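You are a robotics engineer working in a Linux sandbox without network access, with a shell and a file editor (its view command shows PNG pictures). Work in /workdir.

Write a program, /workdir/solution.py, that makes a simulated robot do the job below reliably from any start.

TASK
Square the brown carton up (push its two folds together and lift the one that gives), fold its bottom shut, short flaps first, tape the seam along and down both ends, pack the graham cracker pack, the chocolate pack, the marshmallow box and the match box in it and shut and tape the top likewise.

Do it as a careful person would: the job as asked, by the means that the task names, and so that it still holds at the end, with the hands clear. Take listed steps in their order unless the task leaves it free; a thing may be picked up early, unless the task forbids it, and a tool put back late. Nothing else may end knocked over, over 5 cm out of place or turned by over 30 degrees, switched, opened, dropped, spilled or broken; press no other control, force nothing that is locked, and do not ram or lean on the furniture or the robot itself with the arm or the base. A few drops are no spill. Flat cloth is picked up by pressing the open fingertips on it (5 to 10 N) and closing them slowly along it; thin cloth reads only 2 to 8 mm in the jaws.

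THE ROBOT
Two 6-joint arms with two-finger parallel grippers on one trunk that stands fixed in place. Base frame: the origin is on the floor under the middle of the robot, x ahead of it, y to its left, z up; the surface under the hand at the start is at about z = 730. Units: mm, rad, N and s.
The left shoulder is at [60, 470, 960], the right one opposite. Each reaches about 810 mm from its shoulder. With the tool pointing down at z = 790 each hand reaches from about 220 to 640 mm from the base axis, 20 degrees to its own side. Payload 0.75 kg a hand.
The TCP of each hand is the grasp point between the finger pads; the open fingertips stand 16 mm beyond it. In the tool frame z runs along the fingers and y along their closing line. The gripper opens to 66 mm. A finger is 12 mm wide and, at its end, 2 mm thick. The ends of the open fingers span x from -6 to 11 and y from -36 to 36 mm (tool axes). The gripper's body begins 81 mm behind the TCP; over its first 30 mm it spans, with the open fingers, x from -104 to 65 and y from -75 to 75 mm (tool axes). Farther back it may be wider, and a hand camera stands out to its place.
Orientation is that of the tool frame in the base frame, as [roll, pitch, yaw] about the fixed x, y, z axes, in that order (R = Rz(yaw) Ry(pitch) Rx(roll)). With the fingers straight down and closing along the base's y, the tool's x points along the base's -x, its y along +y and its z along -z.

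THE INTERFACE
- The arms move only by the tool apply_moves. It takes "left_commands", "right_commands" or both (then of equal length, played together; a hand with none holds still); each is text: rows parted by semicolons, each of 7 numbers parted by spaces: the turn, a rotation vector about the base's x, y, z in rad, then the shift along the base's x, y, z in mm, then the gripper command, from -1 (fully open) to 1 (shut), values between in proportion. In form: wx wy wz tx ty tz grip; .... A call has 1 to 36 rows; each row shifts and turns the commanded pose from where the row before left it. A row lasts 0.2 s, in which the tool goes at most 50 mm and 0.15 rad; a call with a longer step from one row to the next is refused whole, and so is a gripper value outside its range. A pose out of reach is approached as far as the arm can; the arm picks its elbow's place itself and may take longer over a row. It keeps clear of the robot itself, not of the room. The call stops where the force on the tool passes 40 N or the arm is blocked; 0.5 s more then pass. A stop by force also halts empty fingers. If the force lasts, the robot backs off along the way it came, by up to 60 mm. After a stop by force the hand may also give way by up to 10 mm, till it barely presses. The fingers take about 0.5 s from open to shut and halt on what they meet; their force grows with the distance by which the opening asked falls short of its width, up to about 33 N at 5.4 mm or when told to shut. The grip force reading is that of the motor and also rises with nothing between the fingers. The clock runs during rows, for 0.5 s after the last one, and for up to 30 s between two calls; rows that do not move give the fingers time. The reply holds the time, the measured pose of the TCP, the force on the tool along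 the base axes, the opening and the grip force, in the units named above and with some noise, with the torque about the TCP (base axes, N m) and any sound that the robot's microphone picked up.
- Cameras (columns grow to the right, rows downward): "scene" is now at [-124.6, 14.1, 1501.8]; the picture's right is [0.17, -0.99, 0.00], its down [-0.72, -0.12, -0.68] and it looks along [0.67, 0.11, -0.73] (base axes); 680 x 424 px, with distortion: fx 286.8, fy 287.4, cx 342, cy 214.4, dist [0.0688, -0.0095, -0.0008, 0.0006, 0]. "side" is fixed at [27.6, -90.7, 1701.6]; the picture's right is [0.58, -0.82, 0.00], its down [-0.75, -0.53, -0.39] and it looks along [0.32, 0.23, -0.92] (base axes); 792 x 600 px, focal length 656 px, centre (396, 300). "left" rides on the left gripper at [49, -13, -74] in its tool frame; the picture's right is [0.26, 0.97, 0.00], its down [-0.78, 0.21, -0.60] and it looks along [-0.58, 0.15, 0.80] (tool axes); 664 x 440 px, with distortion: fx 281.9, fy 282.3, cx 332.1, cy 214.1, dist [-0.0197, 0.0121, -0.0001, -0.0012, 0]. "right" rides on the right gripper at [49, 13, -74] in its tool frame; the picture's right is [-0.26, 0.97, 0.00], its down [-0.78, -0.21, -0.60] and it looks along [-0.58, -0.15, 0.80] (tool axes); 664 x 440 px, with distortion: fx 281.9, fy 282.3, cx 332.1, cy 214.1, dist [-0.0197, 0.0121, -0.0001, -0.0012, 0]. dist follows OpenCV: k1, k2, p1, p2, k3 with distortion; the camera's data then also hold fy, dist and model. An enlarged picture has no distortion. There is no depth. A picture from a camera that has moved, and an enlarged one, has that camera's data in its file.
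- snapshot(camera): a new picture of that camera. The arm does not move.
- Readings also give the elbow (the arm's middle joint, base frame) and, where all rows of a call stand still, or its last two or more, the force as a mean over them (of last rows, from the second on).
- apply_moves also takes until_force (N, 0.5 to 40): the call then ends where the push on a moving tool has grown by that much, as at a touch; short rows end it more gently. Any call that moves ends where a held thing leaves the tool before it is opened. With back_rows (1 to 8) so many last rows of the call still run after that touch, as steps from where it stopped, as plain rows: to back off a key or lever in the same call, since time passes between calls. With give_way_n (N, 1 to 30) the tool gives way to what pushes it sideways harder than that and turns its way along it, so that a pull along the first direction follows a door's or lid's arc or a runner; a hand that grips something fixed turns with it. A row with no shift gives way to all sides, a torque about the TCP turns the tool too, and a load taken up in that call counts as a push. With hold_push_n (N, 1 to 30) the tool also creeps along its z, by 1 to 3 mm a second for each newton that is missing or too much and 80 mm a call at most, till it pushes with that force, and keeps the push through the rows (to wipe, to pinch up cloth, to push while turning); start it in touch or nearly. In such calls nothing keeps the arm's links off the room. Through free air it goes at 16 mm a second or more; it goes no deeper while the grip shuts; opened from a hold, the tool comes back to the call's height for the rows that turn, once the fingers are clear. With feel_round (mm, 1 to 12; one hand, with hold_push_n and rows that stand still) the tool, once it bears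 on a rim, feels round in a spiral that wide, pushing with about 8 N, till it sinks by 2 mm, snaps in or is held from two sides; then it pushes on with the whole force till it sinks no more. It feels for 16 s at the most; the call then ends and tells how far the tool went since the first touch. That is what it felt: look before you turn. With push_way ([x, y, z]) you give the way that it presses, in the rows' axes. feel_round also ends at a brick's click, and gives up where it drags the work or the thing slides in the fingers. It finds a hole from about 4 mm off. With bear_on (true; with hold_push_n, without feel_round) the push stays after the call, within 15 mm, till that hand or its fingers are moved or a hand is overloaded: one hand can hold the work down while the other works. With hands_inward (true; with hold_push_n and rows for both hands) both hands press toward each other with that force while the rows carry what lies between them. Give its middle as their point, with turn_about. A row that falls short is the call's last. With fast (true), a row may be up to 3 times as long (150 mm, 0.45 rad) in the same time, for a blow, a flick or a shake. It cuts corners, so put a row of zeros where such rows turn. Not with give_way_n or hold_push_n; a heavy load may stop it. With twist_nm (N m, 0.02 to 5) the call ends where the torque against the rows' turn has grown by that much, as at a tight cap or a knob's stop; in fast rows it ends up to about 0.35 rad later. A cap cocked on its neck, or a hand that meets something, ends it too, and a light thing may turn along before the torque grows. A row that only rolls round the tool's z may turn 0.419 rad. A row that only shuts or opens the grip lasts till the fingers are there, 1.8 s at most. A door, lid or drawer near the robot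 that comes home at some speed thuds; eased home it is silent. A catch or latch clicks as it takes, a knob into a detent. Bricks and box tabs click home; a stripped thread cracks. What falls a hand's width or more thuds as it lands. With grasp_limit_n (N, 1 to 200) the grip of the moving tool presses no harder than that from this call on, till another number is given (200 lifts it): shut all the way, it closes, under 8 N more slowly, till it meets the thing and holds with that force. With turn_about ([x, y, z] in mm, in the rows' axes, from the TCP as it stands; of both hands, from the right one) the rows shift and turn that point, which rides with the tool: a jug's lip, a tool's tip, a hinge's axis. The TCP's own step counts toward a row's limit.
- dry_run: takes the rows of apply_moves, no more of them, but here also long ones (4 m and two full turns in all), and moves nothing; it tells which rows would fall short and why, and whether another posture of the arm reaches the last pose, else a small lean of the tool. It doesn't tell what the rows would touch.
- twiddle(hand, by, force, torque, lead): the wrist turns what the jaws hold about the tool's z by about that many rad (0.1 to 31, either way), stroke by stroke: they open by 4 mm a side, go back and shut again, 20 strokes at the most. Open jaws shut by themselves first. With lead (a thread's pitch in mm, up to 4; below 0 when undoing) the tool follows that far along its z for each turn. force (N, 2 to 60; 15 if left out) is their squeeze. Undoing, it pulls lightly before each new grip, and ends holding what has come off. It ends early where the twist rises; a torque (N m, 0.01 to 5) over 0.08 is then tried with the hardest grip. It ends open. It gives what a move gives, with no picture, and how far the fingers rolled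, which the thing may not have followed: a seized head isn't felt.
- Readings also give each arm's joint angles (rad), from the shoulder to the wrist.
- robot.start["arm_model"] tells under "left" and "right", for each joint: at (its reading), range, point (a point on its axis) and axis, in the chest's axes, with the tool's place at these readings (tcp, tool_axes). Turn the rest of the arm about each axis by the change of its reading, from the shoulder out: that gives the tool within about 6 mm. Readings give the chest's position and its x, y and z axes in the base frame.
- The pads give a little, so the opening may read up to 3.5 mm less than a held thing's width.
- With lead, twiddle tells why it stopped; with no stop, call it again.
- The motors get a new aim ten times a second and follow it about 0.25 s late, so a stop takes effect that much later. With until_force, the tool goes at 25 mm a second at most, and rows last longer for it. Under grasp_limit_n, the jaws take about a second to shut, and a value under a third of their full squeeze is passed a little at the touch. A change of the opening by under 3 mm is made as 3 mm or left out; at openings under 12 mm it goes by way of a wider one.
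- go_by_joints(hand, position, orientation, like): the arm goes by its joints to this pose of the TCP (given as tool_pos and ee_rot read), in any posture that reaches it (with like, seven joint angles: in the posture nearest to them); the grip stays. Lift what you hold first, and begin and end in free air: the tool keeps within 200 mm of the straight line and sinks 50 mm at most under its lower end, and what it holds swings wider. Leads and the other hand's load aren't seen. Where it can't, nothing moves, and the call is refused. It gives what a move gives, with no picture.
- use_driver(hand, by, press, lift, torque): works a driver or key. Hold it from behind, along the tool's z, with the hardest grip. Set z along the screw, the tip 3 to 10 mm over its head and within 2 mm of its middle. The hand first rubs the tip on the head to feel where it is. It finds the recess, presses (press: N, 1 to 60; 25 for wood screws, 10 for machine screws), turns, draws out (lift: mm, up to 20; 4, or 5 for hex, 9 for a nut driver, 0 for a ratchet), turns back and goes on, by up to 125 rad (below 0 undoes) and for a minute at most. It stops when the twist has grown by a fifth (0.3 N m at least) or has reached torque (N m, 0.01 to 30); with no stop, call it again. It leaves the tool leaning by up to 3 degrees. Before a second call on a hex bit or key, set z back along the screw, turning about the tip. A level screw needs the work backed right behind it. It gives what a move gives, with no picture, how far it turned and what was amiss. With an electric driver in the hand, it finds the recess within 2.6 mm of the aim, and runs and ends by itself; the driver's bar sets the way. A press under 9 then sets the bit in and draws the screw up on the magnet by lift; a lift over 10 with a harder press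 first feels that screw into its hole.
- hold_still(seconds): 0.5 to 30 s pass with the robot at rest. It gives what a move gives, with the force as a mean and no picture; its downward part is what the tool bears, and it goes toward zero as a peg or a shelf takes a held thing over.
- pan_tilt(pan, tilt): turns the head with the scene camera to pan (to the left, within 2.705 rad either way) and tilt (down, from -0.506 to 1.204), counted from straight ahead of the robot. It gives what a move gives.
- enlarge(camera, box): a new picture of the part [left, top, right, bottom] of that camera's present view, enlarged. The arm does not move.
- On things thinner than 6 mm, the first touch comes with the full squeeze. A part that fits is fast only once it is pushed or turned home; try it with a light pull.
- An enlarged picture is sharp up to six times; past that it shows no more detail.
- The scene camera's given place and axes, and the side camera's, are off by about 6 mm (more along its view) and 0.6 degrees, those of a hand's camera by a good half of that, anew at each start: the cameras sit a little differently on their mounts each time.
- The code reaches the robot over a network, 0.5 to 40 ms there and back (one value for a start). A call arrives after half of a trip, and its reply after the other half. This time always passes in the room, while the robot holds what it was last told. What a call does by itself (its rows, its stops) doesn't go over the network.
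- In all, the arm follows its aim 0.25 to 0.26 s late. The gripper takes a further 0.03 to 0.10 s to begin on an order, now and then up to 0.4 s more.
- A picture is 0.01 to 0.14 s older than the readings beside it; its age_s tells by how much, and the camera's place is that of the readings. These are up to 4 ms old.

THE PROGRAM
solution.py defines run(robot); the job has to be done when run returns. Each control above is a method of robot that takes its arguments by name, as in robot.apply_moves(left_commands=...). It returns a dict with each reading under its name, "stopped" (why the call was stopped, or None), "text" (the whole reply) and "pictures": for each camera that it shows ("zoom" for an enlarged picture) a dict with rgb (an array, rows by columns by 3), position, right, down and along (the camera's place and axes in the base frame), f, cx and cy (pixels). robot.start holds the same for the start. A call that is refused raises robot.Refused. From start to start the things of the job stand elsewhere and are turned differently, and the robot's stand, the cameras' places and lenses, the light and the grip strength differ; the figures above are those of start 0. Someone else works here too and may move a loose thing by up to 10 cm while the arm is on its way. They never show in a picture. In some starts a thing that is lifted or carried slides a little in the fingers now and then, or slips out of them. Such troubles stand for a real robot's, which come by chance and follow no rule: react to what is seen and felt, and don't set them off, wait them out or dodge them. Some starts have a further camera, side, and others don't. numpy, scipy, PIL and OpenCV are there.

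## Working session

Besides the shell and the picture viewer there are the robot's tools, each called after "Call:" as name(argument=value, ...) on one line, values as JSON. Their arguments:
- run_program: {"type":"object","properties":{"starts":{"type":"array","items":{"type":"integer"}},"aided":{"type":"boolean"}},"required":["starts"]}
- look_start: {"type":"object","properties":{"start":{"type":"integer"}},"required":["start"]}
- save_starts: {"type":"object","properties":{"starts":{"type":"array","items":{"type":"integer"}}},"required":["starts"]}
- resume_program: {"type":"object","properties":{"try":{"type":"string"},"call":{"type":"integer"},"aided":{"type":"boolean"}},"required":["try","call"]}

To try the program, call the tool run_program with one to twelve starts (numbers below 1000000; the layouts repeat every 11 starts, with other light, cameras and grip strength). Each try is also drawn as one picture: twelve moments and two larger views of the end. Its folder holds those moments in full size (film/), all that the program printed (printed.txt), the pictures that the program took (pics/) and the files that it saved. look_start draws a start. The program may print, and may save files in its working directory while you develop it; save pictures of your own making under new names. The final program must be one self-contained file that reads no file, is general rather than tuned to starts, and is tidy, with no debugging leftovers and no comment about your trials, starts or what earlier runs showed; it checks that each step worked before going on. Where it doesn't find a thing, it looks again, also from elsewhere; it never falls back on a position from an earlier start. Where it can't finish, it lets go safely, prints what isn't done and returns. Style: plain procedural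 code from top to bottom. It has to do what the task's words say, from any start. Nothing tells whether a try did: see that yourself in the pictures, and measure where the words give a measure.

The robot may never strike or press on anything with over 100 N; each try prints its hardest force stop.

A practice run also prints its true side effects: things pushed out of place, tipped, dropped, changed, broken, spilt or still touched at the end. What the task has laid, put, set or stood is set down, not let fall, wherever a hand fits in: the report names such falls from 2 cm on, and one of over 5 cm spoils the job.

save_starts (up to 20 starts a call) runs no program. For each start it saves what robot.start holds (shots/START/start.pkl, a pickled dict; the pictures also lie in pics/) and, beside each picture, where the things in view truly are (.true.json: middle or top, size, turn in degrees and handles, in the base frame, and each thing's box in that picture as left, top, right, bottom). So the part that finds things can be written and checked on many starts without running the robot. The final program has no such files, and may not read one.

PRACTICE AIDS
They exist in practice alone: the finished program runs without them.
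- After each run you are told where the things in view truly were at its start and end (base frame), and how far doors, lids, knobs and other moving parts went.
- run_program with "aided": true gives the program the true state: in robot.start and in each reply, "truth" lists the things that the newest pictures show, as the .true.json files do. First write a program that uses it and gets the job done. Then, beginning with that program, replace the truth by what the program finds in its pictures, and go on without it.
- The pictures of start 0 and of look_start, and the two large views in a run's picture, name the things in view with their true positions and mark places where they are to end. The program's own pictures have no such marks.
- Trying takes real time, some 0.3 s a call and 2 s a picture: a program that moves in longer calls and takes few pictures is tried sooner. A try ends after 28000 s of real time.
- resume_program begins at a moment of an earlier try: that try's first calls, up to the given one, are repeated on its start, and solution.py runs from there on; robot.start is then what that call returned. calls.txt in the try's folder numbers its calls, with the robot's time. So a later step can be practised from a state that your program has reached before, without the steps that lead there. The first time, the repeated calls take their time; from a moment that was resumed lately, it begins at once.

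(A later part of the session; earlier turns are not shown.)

```bash
cd /workdir; cat src/1kin.py src/2core.py
```

```text
import cv2
import numpy as np
from scipy.optimize import least_squares
from scipy.spatial.transform import Rotation

HANDS = ('left', 'right')
X, Y, Z = np.eye(3)
SHOULDER = {'left': np.array([60., 470., 960.]), 'right': np.array([60., -470., 960.])}
JOINT_SIGN = {'left': np.array([-1, 1, 1, -1, 1, -1]), 'right': np.ones(6)}
JOINT_LOW = np.array([-3.03, -1.79, 0.06, -3.03, -1.81, -3.03])
JOINT_HIGH = np.array([3.03, 1.20, 3.08, 3.03, 2.17, 3.03])
UPPER_ARM, ELBOW_LEAN, FOREARM, WRIST = 305.85, 0.196, 300., 199.7
TIP = 16.
DECK_FRONT, DECK_TOP = 190., 836.
HAND_HULL = np.array([[0, 34, 16], [0, -34, 16], [0, 75, -90], [0, -75, -90], [-104, 0, -100], [65, 0, -85],
                      [0, 35, -200], [0, -35, -200], [35, 0, -200], [-35, 0, -200]], float)
HAND_POINTS = np.array([a + (b - a) * t for a in HAND_HULL for b in HAND_HULL for t in np.arange(0, 0.55, 0.1)])
TOOL_IN_WRIST = np.array([[0., 0., 1.], [0., 1., 0.], [-1., 0., 0.]])

joint_offset = {hand: np.zeros(6) for hand in HANDS}


def vec(*a):
    return np.array(a, float)


def unit(v):
    return np.asarray(v, float) / np.linalg.norm(v)


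def about(axis, angle):
    """Rotation by an angle in rad about a unit axis."""
    x, y, z = axis
    k = np.array([[0, -z, y], [z, 0, -x], [-y, x, 0]])
    return np.eye(3) + np.sin(angle) * k + (1 - np.cos(angle)) * k @ k


def turn(axis, degrees):
    return about(axis, np.radians(degrees))


def rotvec(R):
    return Rotation.from_matrix(R).as_rotvec()


def rotation(v):
    return cv2.Rodrigues(np.asarray(v, float))[0]


def wrap(a):
    return (a + np.pi) % (2 * np.pi) - np.pi


def forward(hand, q):
    upper = about(Z, q[0]) @ about(Y, q[1] + ELBOW_LEAN)
    fore = about(Z, q[0]) @ about(Y, q[1] + q[2] - np.pi / 2)
    R = fore @ about(X, q[3]) @ about(Y, q[4]) @ about(X, q[5]) @ TOOL_IN_WRIST
    return SHOULDER[hand] + UPPER_ARM * upper[:, 2] + FOREARM * fore[:, 0] + WRIST * R[:, 2], R


def on_deck(points):
    return np.any((points[:, 0] < DECK_FRONT) & (points[:, 2] < DECK_TOP))


def inverse(hand, p, R, like):
    """Joint angles for a pose, in the posture nearest to `like`; None where there are none."""
    w = p - WRIST * R[:, 2] - SHOULDER[hand]
    d = np.linalg.norm(w)
    if not 120 < d < UPPER_ARM + FOREARM - 3 or on_deck(p + HAND_HULL @ R.T):
        return None
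    heading = np.arctan2(w[1], w[0])
    lean = np.arctan2(np.hypot(w[0], w[1]), w[2])
    at_shoulder = np.arccos((UPPER_ARM ** 2 + d * d - FOREARM ** 2) / (2 * UPPER_ARM * d))
    at_elbow = np.arccos((UPPER_ARM ** 2 + FOREARM ** 2 - d * d) / (2 * UPPER_ARM * FOREARM))
    q1 = lean - at_shoulder - ELBOW_LEAN
    q2 = np.pi - at_elbow + ELBOW_LEAN
    M = (about(Z, heading) @ about(Y, q1 + q2 - np.pi / 2)).T @ R @ TOOL_IN_WRIST.T
    q4 = np.arccos(np.clip(M[0, 0], -1, 1))
    q3, q5 = np.arctan2(M[1, 0], -M[2, 0]), np.arctan2(M[0, 1], M[0, 2])
    q = vec(heading, q1, q2, q3, q4, q5)
    if like is not None:
        wrists = [like[3:] + wrap(wrist - like[3:]) for wrist in (q[3:], vec(q3 + np.pi, -q4, q5 + np.pi))]
        q[3:] = min(wrists, key=lambda wrist: np.abs(wrist - like[3:]).sum())
    motors = q - joint_offset[hand]
    return q if np.all(motors > JOINT_LOW) and np.all(motors < JOINT_HIGH) else None


def follow(hand, tips, R, q):
    """The next posture on a path; where the wrist is nearly straight, the tool may lean a little off."""
    wanted = R
    for _ in range(4):
        reached = inverse(hand, tips - TIP * R[:, 2], R, q)
        if reached is None or abs(reached[3] - q[3]) < 0.3:
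            break
        roll = q[3] + np.clip(reached[3] - q[3], -0.2, 0.2)
        fore = about(Z, reached[0]) @ about(Y, reached[1] + reached[2] - np.pi / 2) @ about(X, roll)
        bend = np.arctan2(-fore[:, 2] @ wanted[:, 2], fore[:, 0] @ wanted[:, 2])
        rest = (fore @ about(Y, bend)).T @ wanted @ TOOL_IN_WRIST.T
        R = fore @ about(Y, bend) @ about(X, np.arctan2(rest[2, 1], rest[1, 1])) @ TOOL_IN_WRIST
    if reached is None or np.abs(reached - q).max() > 0.5 or R[:, 2] @ wanted[:, 2] < 0.99:
        return None
    return reached


# ---------------------------------------------------------------- moving the arms

TABLE, LEAFLET_FOOT = 730., 590.
DOWN = np.diag([-1., 1., -1.])
state = {}


class Trouble(Exception):
    """A step cannot be done."""


def need(condition, trouble):
    if not condition:
        raise Trouble(trouble)


def frame(z, y):
    """Tool orientation with the fingers along z, closing as nearly along y as can be."""
    z = unit(z)
    y = unit(y - z * (y @ z))
    return np.column_stack([np.cross(y, z), y, z])


def leaning(toward, degrees):
    """Finger direction: down, with the tips ahead in a level direction."""
    return -Z * np.cos(np.radians(degrees)) + toward * np.sin(np.radians(degrees))


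def read_pose(hand):
    """The TCP's pose as the motors tell it."""
    reading = state['reading']
    return np.array(reading[hand + '_tool_pos']), Rotation.from_euler('xyz', reading[hand + '_ee_rot']).as_matrix()


def read_joints(hand):
    rough = np.array(state['reading'][hand + '_joint angles'])[[0, 1, 3, 4, 5, 6]] * JOINT_SIGN[hand]
    fine = inverse(hand, *read_pose(hand), rough)
    return rough if fine is None or np.abs(fine - rough).max() > 0.01 else fine


def joints(hand):
    return read_joints(hand) + joint_offset[hand]


def tip_pose(hand):
    """Where the fingertips' end is, and the tool's orientation."""
    p, R = forward(hand, joints(hand))
    return p + TIP * R[:, 2], R


def tip(hand):
    return tip_pose(hand)[0]


def force(hand):
    return np.array(state['reading'][hand + '_contact_force'])


def gap(hand):
    return state['reading'][hand + '_finger_gap']


def aim(hand):
    """The fingertip pose that the hand was last sent to."""
    p, R = forward(hand, state[hand]['q'])
    return p + TIP * R[:, 2], R


def lag(hand):
    """How far the fingertips are held back from their aim."""
    return aim(hand)[0] - tip(hand)


def with_play(hand):
    """The joint command that brings a joint to its aim against friction and sag."""
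    arm = state[hand]
    q = arm['q']
    p, R = forward(hand, q)
    elbow = UPPER_ARM * np.sin(q[1] + ELBOW_LEAN) / 100
    load = np.linalg.norm((p - 100 * R[:, 2] - SHOULDER[hand])[:2]) / 100
    up = vec(3.5, 11.5 - 4.9 * elbow - 0.4 * load, -1.5, 4, 10, 4) / 1000
    down = vec(-3, -9.5 - 6.5 * elbow - 4 * load, -19, -4, 0, -4) / 1000
    command = q - joint_offset[hand] + arm['trim'] + (up + down) / 2 + arm['way'] * (up - down) / 2
    return np.clip(command, JOINT_LOW, JOINT_HIGH)


def next_rows(hands):
    """The rows that take the hands' commanded poses to their joint commands."""
    steps = {}
    for hand in hands:
        arm = state[hand]
        p, R = forward(hand, with_play(hand))
        steps[hand] = np.r_[rotvec(R @ arm['sent'][1].T), p - arm['sent'][0]]
        arm['sent'] = p, R
    count = 1 + int(max(max(np.linalg.norm(s[:3]) / 0.148, np.linalg.norm(s[3:]) / 49) for s in steps.values()))
    return {hand: [' '.join('%.5f' % v for v in np.r_[s / count, np.clip(1 - state[hand]['gap'] / 33, -1, 1)])] * count
            for hand, s in steps.items()}


def take_over(hand):
    """Give the hand a known commanded pose, where it has come to rest."""
    p, R = read_pose(hand)
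    p = p + 3 * Z + 5 * X * on_deck(p + HAND_POINTS @ R.T + 6 * X)
    try:
        state['reading'] = state['robot'].go_by_joints(hand=hand, position=list(p), orientation=list(state['reading'][hand + '_ee_rot']),
                                                       like=list(state['reading'][hand + '_joint angles']))
    except state['robot'].Refused:
        pass
    state[hand].update(q=joints(hand), way=np.zeros(6), trim=np.zeros(6), sent=(p, R))


def send(rows, **options):
    """Play rows for one or both hands; True unless the robot stopped them."""
    for first in range(0, len(next(iter(rows.values()))), 36):
        commands = {hand + '_commands': ';'.join(r[first:first + 36]) for hand, r in rows.items()}
        state['reading'] = state['robot'].apply_moves(**commands, **options)
        state['rips'] += sum(line.count('rip') for line in state['reading']['text'].splitlines() if line.startswith('heard'))
        if state['reading']['stopped'] or 'out of reach' in state['reading']['text']:
            note('   STOP', state['reading']['stopped'] or [l[:200] for l in state['reading']['text'].splitlines() if 'out of reach' in l], [np.round(joints(h), 2).tolist() for h in rows])
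            state['halted'] = state['reading']['stopped']
            for hand in HANDS:
                take_over(hand)
            return False
    return True


def plan(paths, step, start=None):
    """Joint angles, row by row, along straight lines through fingertip poses; None if out of reach."""
    q = {hand: state[hand]['q'] if start is None else start[hand] for hand in paths}
    planned = {hand: [] for hand in paths}
    for k in range(max(len(path) for path in paths.values())):
        legs, count = {}, 1
        for hand, path in paths.items():
            p, R = forward(hand, q[hand])
            p = p + TIP * R[:, 2]
            goal, attitude = path[min(k, len(path) - 1)]
            legs[hand] = p, R, goal - p, rotvec(attitude @ R.T)
            count = max(count, np.linalg.norm(goal - p) / step, np.linalg.norm(legs[hand][3]) * 330 / step)
        count = int(np.ceil(count - 1e-3))
        for hand, (p, R, shift, spin) in legs.items():
            for part in np.arange(1, count + 1) / count:
                attitude = rotation(spin * part) @ R
                reached = follow(hand, p + shift * part, attitude, q[hand])
                if reached is None:
                    note('   unreachable', hand, p + shift * part, attitude[:, 2], np.round(q[hand], 2).tolist()) if start is None and (step < 30 or len(paths) > 1) else 0
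                    return None
                q[hand] = reached
                planned[hand].append(reached)
    return planned


def play(planned, tries=3):
    """Go through planned postures; where the arm merely fell short of one, go on from the next."""
    rows = {hand: [] for hand in planned}
    for postures in zip(*planned.values()):
        for hand, q in zip(planned, postures):
            arm = state[hand]
            change = q - arm['q']
            arm['way'] = np.clip(arm['way'] + change / 0.001, -1, 1)
            arm['trim'] = arm['trim'] * np.exp(-np.abs(change).max() / 0.5)
            arm['q'] = q
        for hand, more in next_rows(planned).items():
            rows[hand] += more
    if send(rows):
        return True
    if state['halted'] or tries == 1:
        return False
    reached = np.argmin(sum(np.abs(np.array(planned[hand]) - joints(hand)).sum(axis=1) for hand in planned))
    return play({hand: postures[reached + 1:] or postures[-1:] for hand, postures in planned.items()}, tries - 1)


def move(left=None, right=None, step=30.):
    """Move one or both hands through fingertip poses (position, orientation), in step with each other."""
    paths = {hand: path if isinstance(path, list) else [path]
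             for hand, path in zip(HANDS, (left, right)) if path is not None}
    planned = plan(paths, step)
    need(planned, 'a pose is out of reach')
    return play(planned)


def go(hand, path, step=30.):
    return move(**{hand: path}, step=step)


def shift(hand, by, step=30.):
    p, R = aim(hand)
    return go(hand, (p + by, R), step)


def settle(*hands, within=1.0):
    """Trim the joint commands of free hands till the tips read where they were sent."""
    for _ in range(5):
        astray = [hand for hand in hands if np.linalg.norm(tip(hand) - aim(hand)[0]) > within]
        for hand in astray:
            arm = state[hand]
            error = np.clip(arm['q'] - joints(hand), -0.03, 0.03)
            off = np.abs(error) > vec(1, 1, 1.3, 3, 2.5, 8) * within / 1000
            onward = error * arm['way'] > 0
            arm['trim'] = arm['trim'] + off * error * np.where(onward, 0.9, 0.4)
            arm['way'] = np.where(off, np.sign(error), arm['way'])
        if not astray or not send(next_rows(astray)):
            return


def creep(ways, most, give=4., step=2., push=np.inf):
    """Advance hands, each along its own way, till they give or push that much; whether all did."""
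    free = {hand: force(hand) for hand in ways}
    for _ in range(int(most / step)):
        if not move(**{hand: (aim(hand)[0] + step * way, aim(hand)[1]) for hand, way in ways.items()}):
            return False
        ways = {hand: way for hand, way in ways.items() if lag(hand) @ way < give and (free[hand] - force(hand)) @ way < push}
        if not ways:
            return True
    return False


def raised(pose, height):
    return pose[0] + height * Z, pose[1]


def together(poses):
    """Paths for both hands from a list of poses for both."""
    return {hand: [pose[hand] for pose in poses] for hand in HANDS}


def jaws(left=None, right=None, **options):
    """Set the openings, in mm."""
    openings = {hand: opening for hand, opening in zip(HANDS, (left, right)) if opening is not None}
    for hand, opening in openings.items():
        state[hand]['gap'] = opening
    return send(next_rows(openings), **options)


def posture(hand, pose, like=None):
    """Joint angles for a fingertip pose, with the wrist bent its usual way; None if out of reach."""
    p, R = pose
    return inverse(hand, p - TIP * R[:, 2], R, like)


def ease(hand, pose):
    """How far, in rad, the joints are from their limits and the elbow from straight at a pose; 0 if out of reach."""
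    q = posture(hand, pose)
    return 0 if q is None else min((q - JOINT_LOW).min(), (JOINT_HIGH - q).min(), q[2] - 0.4)


def blend(start, goal):
    """Postures, row by row, along a line in joint space; while the wrist passes through straight, the other joints wait."""
    stops = [start, goal]
    if start[4] * goal[4] < 0:
        straight = start + (goal - start) * start[4] / (start[4] - goal[4])
        stops[1:1] = [np.r_[straight[:4], 0.25 * np.sign(q[4]), straight[5]] for q in stops]
    return [q for a, b in zip(stops, stops[1:])
            for q in np.linspace(a, b, 2 + int(np.abs((b - a) * vec(15, 15, 12, 8, 8, 8)).max()))[1:]]


def swing(hand, pose, like=None):
    """Go through free air to a fingertip pose, along a line in joint space."""
    goal = posture(hand, pose, like)
    need(goal is not None, 'a pose is out of reach')
    return play({hand: blend(state[hand]['q'], goal)})


def begin(robot):
    state.update(robot=robot, reading=robot.start, rips=0,
                 full={hand: [0, 0, *robot.start['pictures'][hand]['rgb'].shape[1::-1]] for hand in HANDS})
    for hand in HANDS:
        state[hand] = {'gap': 66. if gap(hand) > 63 else max(gap(hand) - 8, 0)}
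        take_over(hand)


def touches(bulk, points):
    """Whether any point is in or close to an upright block: the middle of its foot, its way and its extents."""
    middle, way, size = bulk
    local = (points - middle) @ np.column_stack([way, np.cross(Z, way), Z])
    return np.any(np.all(np.abs(local) < size + 12, axis=1))


def hand_points(hand, q):
    p, R = forward(hand, q)
    return p + HAND_POINTS @ R.T


def clear(hand, postures):
    """Whether the hand stays off the carton, and well above the table, in all these postures."""
    for q in postures:
        hull = hand_points(hand, q)
        if np.any(hull[:, 2] < TABLE + 68) or on_deck(hull):
            return False
        if np.any((hull[:, 0] > LEAFLET_FOOT + 0.7 * (hull[:, 2] - TABLE)) & (np.abs(hull[:, 1] + 90) < 300)):
            return False
        if 'bulk' in state and touches(state['bulk'], hull):
            return False
    return True


def climb(hand, q, height):
    """Postures that raise the hand from one by a height: straight up if it can, else from the shoulder."""
    p, R = forward(hand, q)
    planned = plan({hand: [(p + TIP * R[:, 2] + height * Z, R)]}, 30., {hand: q})
    return [q] + (planned[hand] if planned else blend(q, q - vec(0, height / 450, 0, 0, 0, 0)))


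def travel(hand, pose, like=None):
    """Go to a fingertip pose, over the carton and the things on the table."""
    goal = posture(hand, pose, like)
    need(goal is not None, 'a pose is out of reach')
    rises, sinks = ([climb(hand, q, height) if height else [q] for height in range(0, 300, 40)] for q in (state[hand]['q'], goal))
    for rise, sink in sorted(((a, b) for a in rises for b in sinks), key=lambda ends: len(ends[0]) + len(ends[1])):
        across = blend(rise[-1], sink[-1])
        if clear(hand, across):
            return need(play({hand: rise[1:] + across + sink[-2::-1]}), 'the %s hand was stopped on its way' % hand)
    raise Trouble('the %s hand finds no free way' % hand)
```

```bash
cd /workdir; cat src/5things.py src/8cpack.py src/8drun.py src/9dev.py
```

```text
# ---------------------------------------------------------------- the gun and the packs on the table

PACKS = {'chocolate pack': ('purple', vec(125, 50, 26)), 'match box': ('yellow', vec(85, 48, 26)),
         'graham cracker pack': ('green', vec(125, 55, 40)), 'marshmallow box': ('pink', vec(105, 56, 42))}
HUB, ROLLER = vec(34.5, 7.5, 29), vec(141.5, -50.5, 29)
RING = [vec(np.cos(a), np.sin(a), 0) for a in np.linspace(0, 2 * np.pi, 20, endpoint=False)]
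HANDLE = [[x, -18 + y * b, 29 + z * c] for x in (-152, -27) for b, c in ((11, 11), (5, 17)) for y in (-1, 1) for z in (-1, 1)]
# A model lists the colours, those it may border on and the convex parts of each of a thing's pieces.
GUN = [(('roll',), ('table', 'paper'), [[HUB + 54.5 * r + z * Z for r in RING for z in (-24, 24)]]),
       (('red',), ('roll',), [[HUB + 37 * r + z * Z for r in RING for z in (23, 24)]]),
       (('red',), ('table', 'card'), [HANDLE])]
GUN_DOCK, PACKING_STATION = vec(470, -455, 55), vec(375, -5, 0)
# A grip is the fingertips' place and the tool's orientation in the thing's own frame.
SHOVE_GRIP = vec(-60, -18, 13), DOWN
WORK_GRIP = vec(-60, -18, 15), turn(Y, -45) @ DOWN @ turn(Z, 180)


def locate(model, view, guess):
    """The pose of a thing that lies near a guess; None if it is not there."""
    rims = []
    for k, (colours, beyond, parts) in enumerate(model):
        inside = silhouette(view, placed(parts, guess))
        rims.append((view, k, *rim(view, colours, beyond, area=0.4 * inside.sum() * ('lit' in colours), within=grown(inside, 40))))
    fits = [fit_outlines(rims, lambda pose: [placed(parts, pose) for *_, parts in model], guess + turn(Z, guess[2]) @ Y * aside, (20, 20, 10))
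            for aside in (0, -7, 7)]
    pose, doubt, count = max(fits, key=lambda fit: fit[2])
    (colour, *_), _, body = model[-1]
    inside, own = silhouette(view, placed(body, pose)), tidied(mask(view, colour), 3)
    area = max(inside.sum(), 1)
    past_ends = silhouette(view, placed(np.array(body) * vec(1.35, 1, 1), pose)) & ~grown(inside, 2 + 0.03 * area ** 0.5)
    filled, spilt = (own & inside).sum() / area, (own & past_ends).sum() / area
    empty = (stretches(view, ('dull table',), 0.4 * area) & inside).sum() / area
    note('   locate', view['camera'], colour, pose, doubt, count, np.round(100 * vec(filled, empty, spilt)))
    there = filled > 0.12 and empty < 0.18 and (spilt < 0.025 or model is GUN)
    outlined = doubt.max() < 3.5 and count > 50
    return pose if there and (outlined or model is not GUN and view['camera'] in HANDS and filled > 0.4) else None


def find_gun():
    for view in looks(vec(480, -420, TABLE), 700):
        patches = blobs(view, 'red', 45, fill=3)[:4]
        hubs = [middle for middle, long, short, _ in patches if 55 < short and long < 100]
        handles = [middle for middle, long, short, _ in patches if long > 70]
        for hub, handle in ((a, b) for a in hubs for b in handles if 80 < np.linalg.norm(a - b) < 170):
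            yaw = np.degrees(np.arctan2(*(hub - handle)[::-1])) - 11
            pose = locate(GUN, view, np.r_[hub - (turn(Z, yaw) @ HUB)[:2], yaw])
            if pose is not None:
                return pose
    raise Trouble('the tape gun is not in sight')


def pack_model(name):
    colour, size = PACKS[name]
    return [((colour, 'lit'), ('dull table', 'shade'), [block(size)])]


def find_pack(name):
    """A pack's pose on the table, and the view that shows it."""
    colour, size = PACKS[name]
    for view in looks(vec(440, 200, TABLE), 850):
        for middle, _, _, yaw in blobs(view, colour, size[2] / 2)[:2]:
            for more in (0, 30, -30, 90):
                pose = locate(pack_model(name), view, np.r_[middle, yaw + more])
                if pose is not None:
                    return pose, view
    raise Trouble('the %s is not in sight' % name)


def gripping(pose, grip, height=0.):
    return placed(grip[0], pose) + height * Z, turn(Z, pose[2]) @ grip[1]


def take(hand, model, pose, grip, width, squeeze, like=None):
    """Look closely at a thing, from ever nearer, and shut the fingers on it. Returns its pose."""
    jaws(**{hand: 66})
    for height in (110, 65, 80, 65):
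        travel(hand, gripping(pose, grip, height), like)
        settle(hand)
        seen = locate(model, hand_view(hand), pose)
        if seen is not None:
            before, pose = pose, seen
            if height < 100 and np.abs(pose - before).max() < 4:
                break
    need(seen is not None, 'a thing is not where it was')
    go(hand, gripping(pose, grip, 36), step=15)
    settle(hand, within=0.7)
    for height in (24, 12, 0):
        need(go(hand, gripping(pose, grip, height), step=6) and lag(hand)[2] > -5, 'the fingers came down on something')
    settle(hand)
    jaws(**{hand: 0}, grasp_limit_n=squeeze)
    rep('   took', hand)
    need(abs(gap(hand) - width) < 5, 'the fingers missed their grip')
    return pose


def let_go(hand, opening=66):
    jaws(**{hand: opening}, grasp_limit_n=FULL_SQUEEZE)
    shift(hand, 80 * Z, step=15)


def shove_gun(goal):
    """Slide the gun over the table to a pose, and note where it came from."""
    for _ in range(3):
        pose = find_gun()
        if 'gun home' in state and np.all(np.abs(pose - goal) < (20, 20, 8)):
            return
        pose = take('right', GUN, pose, SHOVE_GRIP, 22, FULL_SQUEEZE)
        note('   gun', pose, tr('tape gun'))
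        state.setdefault('gun home', pose)
        go('right', [gripping(pose + (goal - pose) * part, SHOVE_GRIP, 1) for part in np.linspace(0, 1, 7)[1:]], step=12)
        settle('right', within=2)
        let_go('right')
        park('right')
    raise Trouble('the tape gun does not stay where it is put')


def in_reach(*poses):
    """Whether the left hand gets to these poses, and keeps off the robot's deck."""
    postures = (posture('left', pose) for pose in poses)
    return all(q is not None and not on_deck(hand_points('left', q - joint_offset['left']) - 3 * X) for q in postures)


def pack_grips(pose, size, leans=(0,), rolls=(0,), bulk=None, lift=110):
    """Grips across a pack's width that the left hand can reach, clear of a bulk, the most upright first."""
    tilts = sorted(((lean, roll) for lean in leans for roll in rolls), key=lambda tilt: abs(tilt[0]) + 3 * abs(tilt[1]))
    attitudes = [turn(Y, lean) @ turn(X, roll) @ DOWN @ turn(Z, flip) for lean, roll in tilts for flip in (0, 180)]
    grips = [(vec(8 * R[0, 0], 0, min(size[2] - 14, 23 - 15 * abs(R[2, 1]))), R) for R in attitudes]
    farther = pose + 14 * unit(np.r_[pose[:2] - SHOULDER['left'][:2], 0])

    def usable(grip):
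        p, R = gripping(pose, grip)
        return (in_reach(*(gripping(at, grip, height) for at in (farther, pose) for height in (0, lift)))
                and not (bulk and touches(bulk, p + (HAND_POINTS - TIP * Z) @ R.T)))

    return list(filter(usable, grips))


def fetching_grips(pose, size):
    return pack_grips(pose, size, range(-30, 31, 10), (0, -6, 6), state.get('bulk'))


def packing_grips(pose, size, margin=0):
    """Upright grips on a pack that keep the hand off the carton, as it stands open for packing."""
    bulk = placed(0 * Z, PACKING_STATION), X, vec(LENGTH / 2 + 5, WIDTH / 2 + 58, HEIGHT + FLAP) + margin
    return pack_grips(pose, size, bulk=bulk, lift=175)


def best_spots(view, pose, size, spots, most):
    """Spots for a pack, near and free ones first, where other things take up at most that share of the room it needs."""
    free = cv2.medianBlur(mask(view, 'table'), 9) | grown(silhouette(view, placed([block(size)], pose)), 5)
    room = np.stack(np.meshgrid(*[np.linspace(-0.5, 0.5, 20)] * 2, [0]), axis=-1)[:, :, 0] * (size + vec(30, 36, 0))
    taken = [(spot, 1 - mask_at(view, free, placed(room, spot)).mean()) for spot in spots]
    return [spot for spot, part in sorted(taken, key=lambda item: np.linalg.norm(item[0] - pose) + 4000 * item[1]) if part <= most]


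def slide(name, pose, view):
    """Press the shut fingertips on a pack that the jaws cannot get round, and draw it to where they can."""
    size = PACKS[name][1]

    def stroke(by, lean, flip):
        top = placed(size[2] * Z, pose) - 3 * unit(by)
        return [(p, frame(leaning(-unit(by), degrees), flip * by)) for p, degrees in ((top, lean), (top + by, min(lean, 28)))]

    spots = [pose + far * turn(Z, heading) @ X for far in (30, 50, 80, 120, 170) for heading in range(0, 360, 30)]
    shifts = (spot - pose for spot in best_spots(view, pose, size, spots, 1) if fetching_grips(0.2 * pose + 0.8 * spot, size))
    strokes = (stroke(by, lean, flip) for by in shifts for lean in (35, 25, 45, 15, 53) for flip in (1, -1))
    start, end = next((ends for ends in strokes if in_reach(*(raised(at, height) for at in ends for height in (-12, 50)))), (None, None))
    need(start, 'there is no way to move the ' + name)
    note('   slide', end[0] - start[0], start[1][:, 2])
    jaws(left=0)
    travel('left', raised(start, 50))
    go('left', raised(start, 10))
    settle('left')
    if creep({'left': -Z}, 24, give=8, step=1.5, push=8):
        rep('   on it', 'left')
        go('left', raised(end, (aim('left')[0] - start[0])[2]), step=6)
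    shift('left', 55 * Z)


def has_slid(name, grip):
    """Whether the left hand's camera shows a lifted pack well off its place in the fingers."""
    colour, size = PACKS[name]
    view, (p, R) = hand_view('left'), tip_pose('left')

    def held(numbers):
        return [[p + (block(size) - grip[0] + numbers[:3]) @ turn(Y, numbers[3]).T @ grip[1] @ R.T]]

    rims = [(view, 0, *border(1 - tidied(mask(view, colour), 3, 15), grown(silhouette(view, held(np.zeros(4))[0]), 80), 400))]
    fits = [fit_outlines(rims, held, (along, 0, 0, 0), (15, 2, 2, 15), (gate, 15, 5, 3)) for along in (0, -25, 25) for gate in (20, 80)]
    along, _, _, pitch = max(fits, key=lambda fit: fit[2])[0]
    note('   in hand', along, pitch, [fit[2] for fit in fits], tr(name))
    return abs(along) > 10 or abs(pitch) > 12


def carry(name, grip, way):
    """Take a gripped pack through poses; if it slides in the fingers or meets something, put it back."""
    passed = [raised(aim('left'), 1)]
    for pose in way:
        planned = plan({'left': [pose]}, 5 if pose is way[-1] else 15)
        arrived = planned and play(planned)
        need(abs(gap('left') - PACKS[name][1][1]) < 6, 'the %s slipped from the fingers' % name)
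        if not arrived or pose is way[0] and has_slid(name, grip):
            go('left', passed[::-1], step=10)
            raise Trouble('the %s did not get to its place' % name)
        passed.append(pose)
        settle('left', within=1.5)


def relay(name, pose, view):
    """Lift a pack to a free spot where it can be taken for packing."""
    size = PACKS[name][1]
    spots = [vec(x, y, pose[2] + (yaw - pose[2] + 90) % 180 - 90) for x in range(280, 620, 20) for y in range(170, 470, 20) for yaw in (0, 90)]
    spots = [spot for spot in best_spots(view, pose, size, spots, 0.04) if packing_grips(spot, size, 10)]
    ways = ((grip, spot) for grip in fetching_grips(pose, size) for spot in spots
            if plan({'left': [gripping(pose, grip, 70), gripping(spot, grip, 70), gripping(spot, grip)]}, 30,
                    {'left': posture('left', gripping(pose, grip))}))
    grip, spot = next(ways, (None, None))
    need(grip, 'there is no free spot for the ' + name)
    pose = take('left', pack_model(name), pose, grip, size[1], PACK_SQUEEZE)
    note('   to', spot, 'grip', grip[1][:, 2])
    carry(name, grip, [gripping(pose, grip, 70)] + [gripping(spot, grip, height) for height in (70, 12, 1)])
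    let_go('left')


def fetch(name):
    """A pack's pose, once it lies where it can be taken for packing: not in the carton's way, too far off or too near."""
    size = PACKS[name][1]
    for _ in range(6):
        pose, view = find_pack(name)
        note('  ', name, pose, tr(name))
        if packing_grips(pose, size):
            return pose
        if fetching_grips(pose, size):
            relay(name, pose, view)
        else:
            slide(name, pose, view)
        park('left')
    raise Trouble('the %s does not stay where it is put' % name)


def make_room():
    insist(shove_gun, GUN_DOCK)
    for name in PACKS:
        insist(fetch, name)


# ---------------------------------------------------------------- packing

# Each pack's place along the seam and the height of its bed. They lie across the seam: the low ones at the ends,
# where the short flaps dip, and the tall ones stacked between.
STOWAGE = {'chocolate pack': (-70, 7), 'match box': (70, 7), 'graham cracker pack': (0, 4), 'marshmallow box': (0, 44)}


def way_in(name, pose, grip, about_face):
    """The left hand's poses from a pack on the table to its place; at the ends the hand leans away from the wall."""
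    along, bed = STOWAGE[name]
    lean = -20 * np.sign(along)
    attitude = turn(Z, state['box'][2]) @ turn(Y, lean) @ turn(Z, about_face)
    R = attitude @ grip[1]
    aside = 5 * np.sign(R[:, 0] @ box_axes()[1])
    rest = bed + 4 + PACKS[name][1][1] / 2 * abs(np.sin(np.radians(lean))) - state['rim']
    halfway = (pose + np.r_[on_box(along, 190, 0)[:2], state['box'][2] + about_face]) / 2
    return [gripping(pose, grip, 175), gripping(halfway, grip, 175)] + [
        (on_box(along, y, z) + attitude @ grip[0], R) for y, z in ((190, 100), (70, 100), (aside, 15), (aside, rest + 15), (aside, rest))]


def stow(name):
    size = PACKS[name][1]
    pose = fetch(name)
    bring_box(PACKING_STATION)
    options = []
    for grip in packing_grips(pose, size):
        for about_face in (90, -90, 270, -270):
            start = posture('left', gripping(pose, grip))
            planned = plan({'left': way_in(name, pose, grip, about_face)}, 30, {'left': start})
            if planned:
                options.append((abs(planned['left'][-1][5] - start[5]), grip, about_face))
    need(options, 'there is no way into the carton for the ' + name)
    _, grip, about_face = min(options, key=lambda option: option[0])
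    pose = take('left', pack_model(name), pose, grip, size[1], PACK_SQUEEZE)
    note('   pose', pose, tr(name), about_face, grip[1][0, 0])
    found = fit_carton(scene_view(on_box(0, 0, -20), 680), [box_parts()])
    if found and np.abs(found[1] - state['box']).max() > 5:
        stands(box=found[1])
    way = way_in(name, pose, grip, about_face)
    carry(name, grip, way)
    *_, over, mouth, _, rest = way
    rep('   down', 'left')
    jaws(left=66, grasp_limit_n=FULL_SQUEEZE)
    go('left', raised(rest, 30), step=5)
    go('left', raised(rest, 65), step=12)
    go('left', mouth, step=20)
    view = hand_view('left')
    along, bed = STOWAGE[name]
    seen = share(view, placed([block(size) + bed * Z], np.r_[on_box(along, 0, 0)[:2], state['box'][2] + 90]), PACKS[name][0])
    note('   lies', CALLS[0], name, round(100 * seen), tr(name))
    go('left', over, step=20)
    park('left')


def centre(name):
    """See that the top pack lies midway between the short flaps, which have to pass it."""
    colour, size = PACKS[name]
    bed = STOWAGE[name][1] * Z
    model = [((colour,), ('inside',), [block(size) + bed])]
    for _ in range(4):
        find_box()
        goal, seam = state['box'] + 90 * Z, box_axes()[0]
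        seen = next((pose for pose in (locate(model, view, goal) for view in looks(on_box(0, 0, -20), 680)) if pose is not None), None)
        need(seen is not None, 'the %s is not on the stack' % name)
        note('   off', seen - goal, tr(name))
        if np.abs((placed(block(size), seen) - on_box(0, 0, 0)) @ seam).max() < size[1] / 2 + 6:
            return
        grip = max(((place + bed, R) for place, R in pack_grips(seen, size)), key=lambda grip: ease('left', gripping(seen, grip)))
        pose = take('left', model, seen, grip, size[1], PACK_SQUEEZE)
        go('left', [gripping(pose, grip, 5), gripping(pose + goal - seen, grip, 5), gripping(pose + goal - seen, grip, 2)], step=4)
        settle('left')
        let_go('left')
        park('left')
    raise Trouble('the %s does not stay in the middle' % name)


def pack():
    insist(flare)
    for name in STOWAGE:
        insist(stow, name)
    insist(centre, name)


# ---------------------------------------------------------------- the job

def tidy_up():
    withdraw()
    if 'gun home' in state:
        insist(shove_gun, state['gun home'])


def run(robot):
    job = [('taking stock', survey), ('making room', make_room), ('squaring the carton up', lambda: insist(square)),
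           ('standing it up', lambda: insist(stand_up)), ('folding the bottom shut', lambda: insist(fold_flaps)),
           ('taping the bottom', tape_seam), ('turning it over', turn_over), ('packing it', pack),
           ('folding the top shut', lambda: insist(fold_flaps)), ('taping the top', tape_seam)]
    begin(robot)
    try:
        while job:
            job[0][1]()
            del job[0]
        print('The carton is packed, shut and taped.')
    except (Trouble, robot.Refused) as trouble:
        print('Stopped, as %s. Not done: %s.' % (trouble, ', '.join(name for name, _ in job)))
    try:
        tidy_up()
    except (Trouble, robot.Refused) as trouble:
        print('Not done: putting the tape gun back, as %s.' % trouble)


# ---- dev only
import builtins, pickle, time, base64, traceback, zlib
np.set_printoptions(precision=1, suppress=True, linewidth=220)
TRUTH={}; CALLS=[0]; HEARD=[]
def note(*a):
    with open('log.txt','a') as f: builtins.print(*[round(float(x),1) if isinstance(x,(float,np.floating)) else x for x in a],file=f)
class Counting:
    def __init__(s,r): s.r=r; s.start=r.start; s.Refused=r.Refused
    def __getattr__(s,n):
        def f(**k):
            CALLS[0]+=1; r=getattr(s.r,n)(**k)
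            if r.get('pictures'):
                state['now']={t['name']:t for t in r.get('truth',[])}; TRUTH.update(state['now'])
                rd={k:v for k,v in state['reading'].items() if k not in('pictures','text','truth')}
                with open('views.pkl','ab') as f: pickle.dump((CALLS[0],k.get('camera'),rd,state['now'],dict(joint_offset),dict(mount_error),state.get('held')),f)
            for l in r.get('text','').split('\n'):
                if l.startswith('heard'): HEARD.append(l[7:40])
            return r
        return f
def where(e): return ' < '.join(f'{f.name}:{f.lineno}' for f in traceback.extract_tb(e.__traceback__)[:0:-1])
def rep(tag='',*hands):
    note(tag,*[f"{h[0]} tip{tip(h)} err{tip(h)-aim(h)[0]} F{np.round(force(h))} gap{gap(h):.1f}" for h in hands or HANDS],*HEARD); HEARD.clear()
def qs(*hands): note('  q',*[np.round(joints(h),2).tolist() for h in hands or HANDS])
def brief(tag=''):
    o=[]
    for n,t in state.get('now',{}).items():
        n=n.replace('brown carton','')
        if n=='': o.append(f"C{[int(v) for v in t['centre']]} yaw{t['yaw']:g} tilt{t['tilt']:g}")
        elif 'now' in t and (abs(t['now'])>2 or 'wall' in n) and 'back wall' not in n and not ('right wall' in n and 'brown carton left wall' in state['now']): o.append(f"{''.join(w[0] for w in n.split())}={t['now']:.0f}")
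    note('   T',tag,' '.join(o),*HEARD); HEARD.clear()
def tr(name):
    t=next((t for n,t in TRUTH.items() if name in n and ('centre' in t or 'top' in t)),None); return t and (t.get('centre',t.get('top')),t.get('yaw'),t.get('tilt'))
def true_tube():
    t=TRUTH.get('brown carton'); w=state.get('now',{}).get('brown carton left wall') or state.get('now',{}).get('brown carton right wall')
    return t and np.r_[placed(-115*X,(*t['centre'][:2],t['yaw']))[:2],t['yaw'],w['now'] if w else -1,t['tilt']]
def true_box():
    t=state.get('now',{}).get('brown carton inside') or next(({'top':list(np.round(placed(-81.7*Y*np.sign((turn(Z,c['yaw'])@Y)@(vec(*c['centre'])-placed(0*Z,state['box']))),(*c['centre'][:2],c['yaw'])))),'yaw':c['yaw']} for c in [state.get('now',{}).get('brown carton')] if c and 'box' in state),None); f=[(''.join(w[0] for w in n.split()[2:]),round(x['now'])) for n,x in state.get('now',{}).items() if 'now' in x and (abs(x['now'])>2 and 'flap' in n or n.endswith('left wall') or n.endswith('right wall'))]
    return t and f"{np.array(t['top'][:2])} {(t['yaw']+90)%180-90:.0f} "+' '.join(f'{a}={b}' for a,b in sorted(f))
def true_gun():
    t=next((t for n,t in state.get('now',{}).items() if n.endswith('tape gun') and 'handles' in t),None)
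    if not t: return None
    G0=tip_pose('right')[1]@state['held'][1].T; c=vec(*t['centre']); d=vec(*t['handles'][0])-c
    def res(v):
        G=rotation(v)@G0
        return np.r_[G@vec(-94,-18,0)-d,1.0*(np.degrees(np.arccos(G[2,2]))-t['tilt']),np.hypot(*G[:2,0])*(np.degrees(wrap(np.arctan2(G[1,0],G[0,0])-np.radians(t['yaw'])))),v*2]
    G=rotation(least_squares(res,np.zeros(3)).x)@G0
    return c+G@(ROLLER-29*Z),G
def gunlog(tag,look=True):
    if look: state['robot'].snapshot(camera='scene')
    g=true_gun() if look else None; s,w=box_axes(); p,R=tip_pose('right'); G=R@state['held'][1].T; ro=p+G@(ROLLER-state['held'][0])
    B=on_box(0,0,2)
    f=lambda r,G:'%.0f %.0f %.0f p%.0f'%((r-B)@s,(r-B)@w,(r-B)[2],np.degrees(np.arctan2(-G[2,0],G[:,0]@s)))
    note('   ',tag,'read',f(ro,G),'true',g and f(*g),'tq %.2f'%(state['reading']['right_ft_torque']@w),'gap',gap('right'),*HEARD); HEARD.clear()
def dlook(P=(400,-60,830),w=700,tag=''):
    v=scene_view(vec(*P),w); brief(tag); return v
def checkpoint(name):
    d={k:v for k,v in state.items() if k not in('robot','reading','scene','now','view')}
    if 'scene' in state: d['scene']=dict(state['scene'],hsv=None,rgb=np.zeros(state['scene']['rgb'].shape[:2],bool))
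    pickle.dump((CALLS[0],d,joint_offset,mount_error,TRUTH),open(f'cp_{name}.pkl','wb'))
def run(robot):
    robot=Counting(robot); TRUTH.update({t['name']:t for t in robot.start.get('truth',[])})
    if RESUME:
        CALLS[0],d,jo,me,T=pickle.loads(zlib.decompress(base64.b64decode(RESUME))); state.update(d,robot=robot,reading=robot.start); state.setdefault('rips',0); state.setdefault('track',0); state.setdefault('edge',230); isinstance(state.get('long'),dict) and state.update(long=(lambda a:90 if a>60 else -56 if a<-30 else 0)(state['long']['left']),short=87*(state['long']['left']>60)); joint_offset.update(jo); mount_error.update(me); TRUTH.update(T)
    else: begin(robot)
    try:
        for name in STEPS:
            t=time.time(); note('==',name,'call',CALLS[0],'t',state['reading']['t']); eval(name if '(' in name else name+'()'); checkpoint(''.join(c for c in name.replace('insist','') if c.isalnum() or c=='_')+'2'*('(*' in name))
        note('== end call',CALLS[0],'t',state['reading']['t'])
    except Exception as e:
        note('FAILED',repr(e),' < '.join(f'{f.name}:{f.lineno}' for f in traceback.extract_tb(e.__traceback__)[:0:-1]))
        try: dlook(w=900,tag='failed')
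        except Exception: pass
    if BYE: robot.pan_tilt(pan=2.6,tilt=-0.4)
def LOOK(): rep('   mv'); dlook((400,-60,850),700)
```

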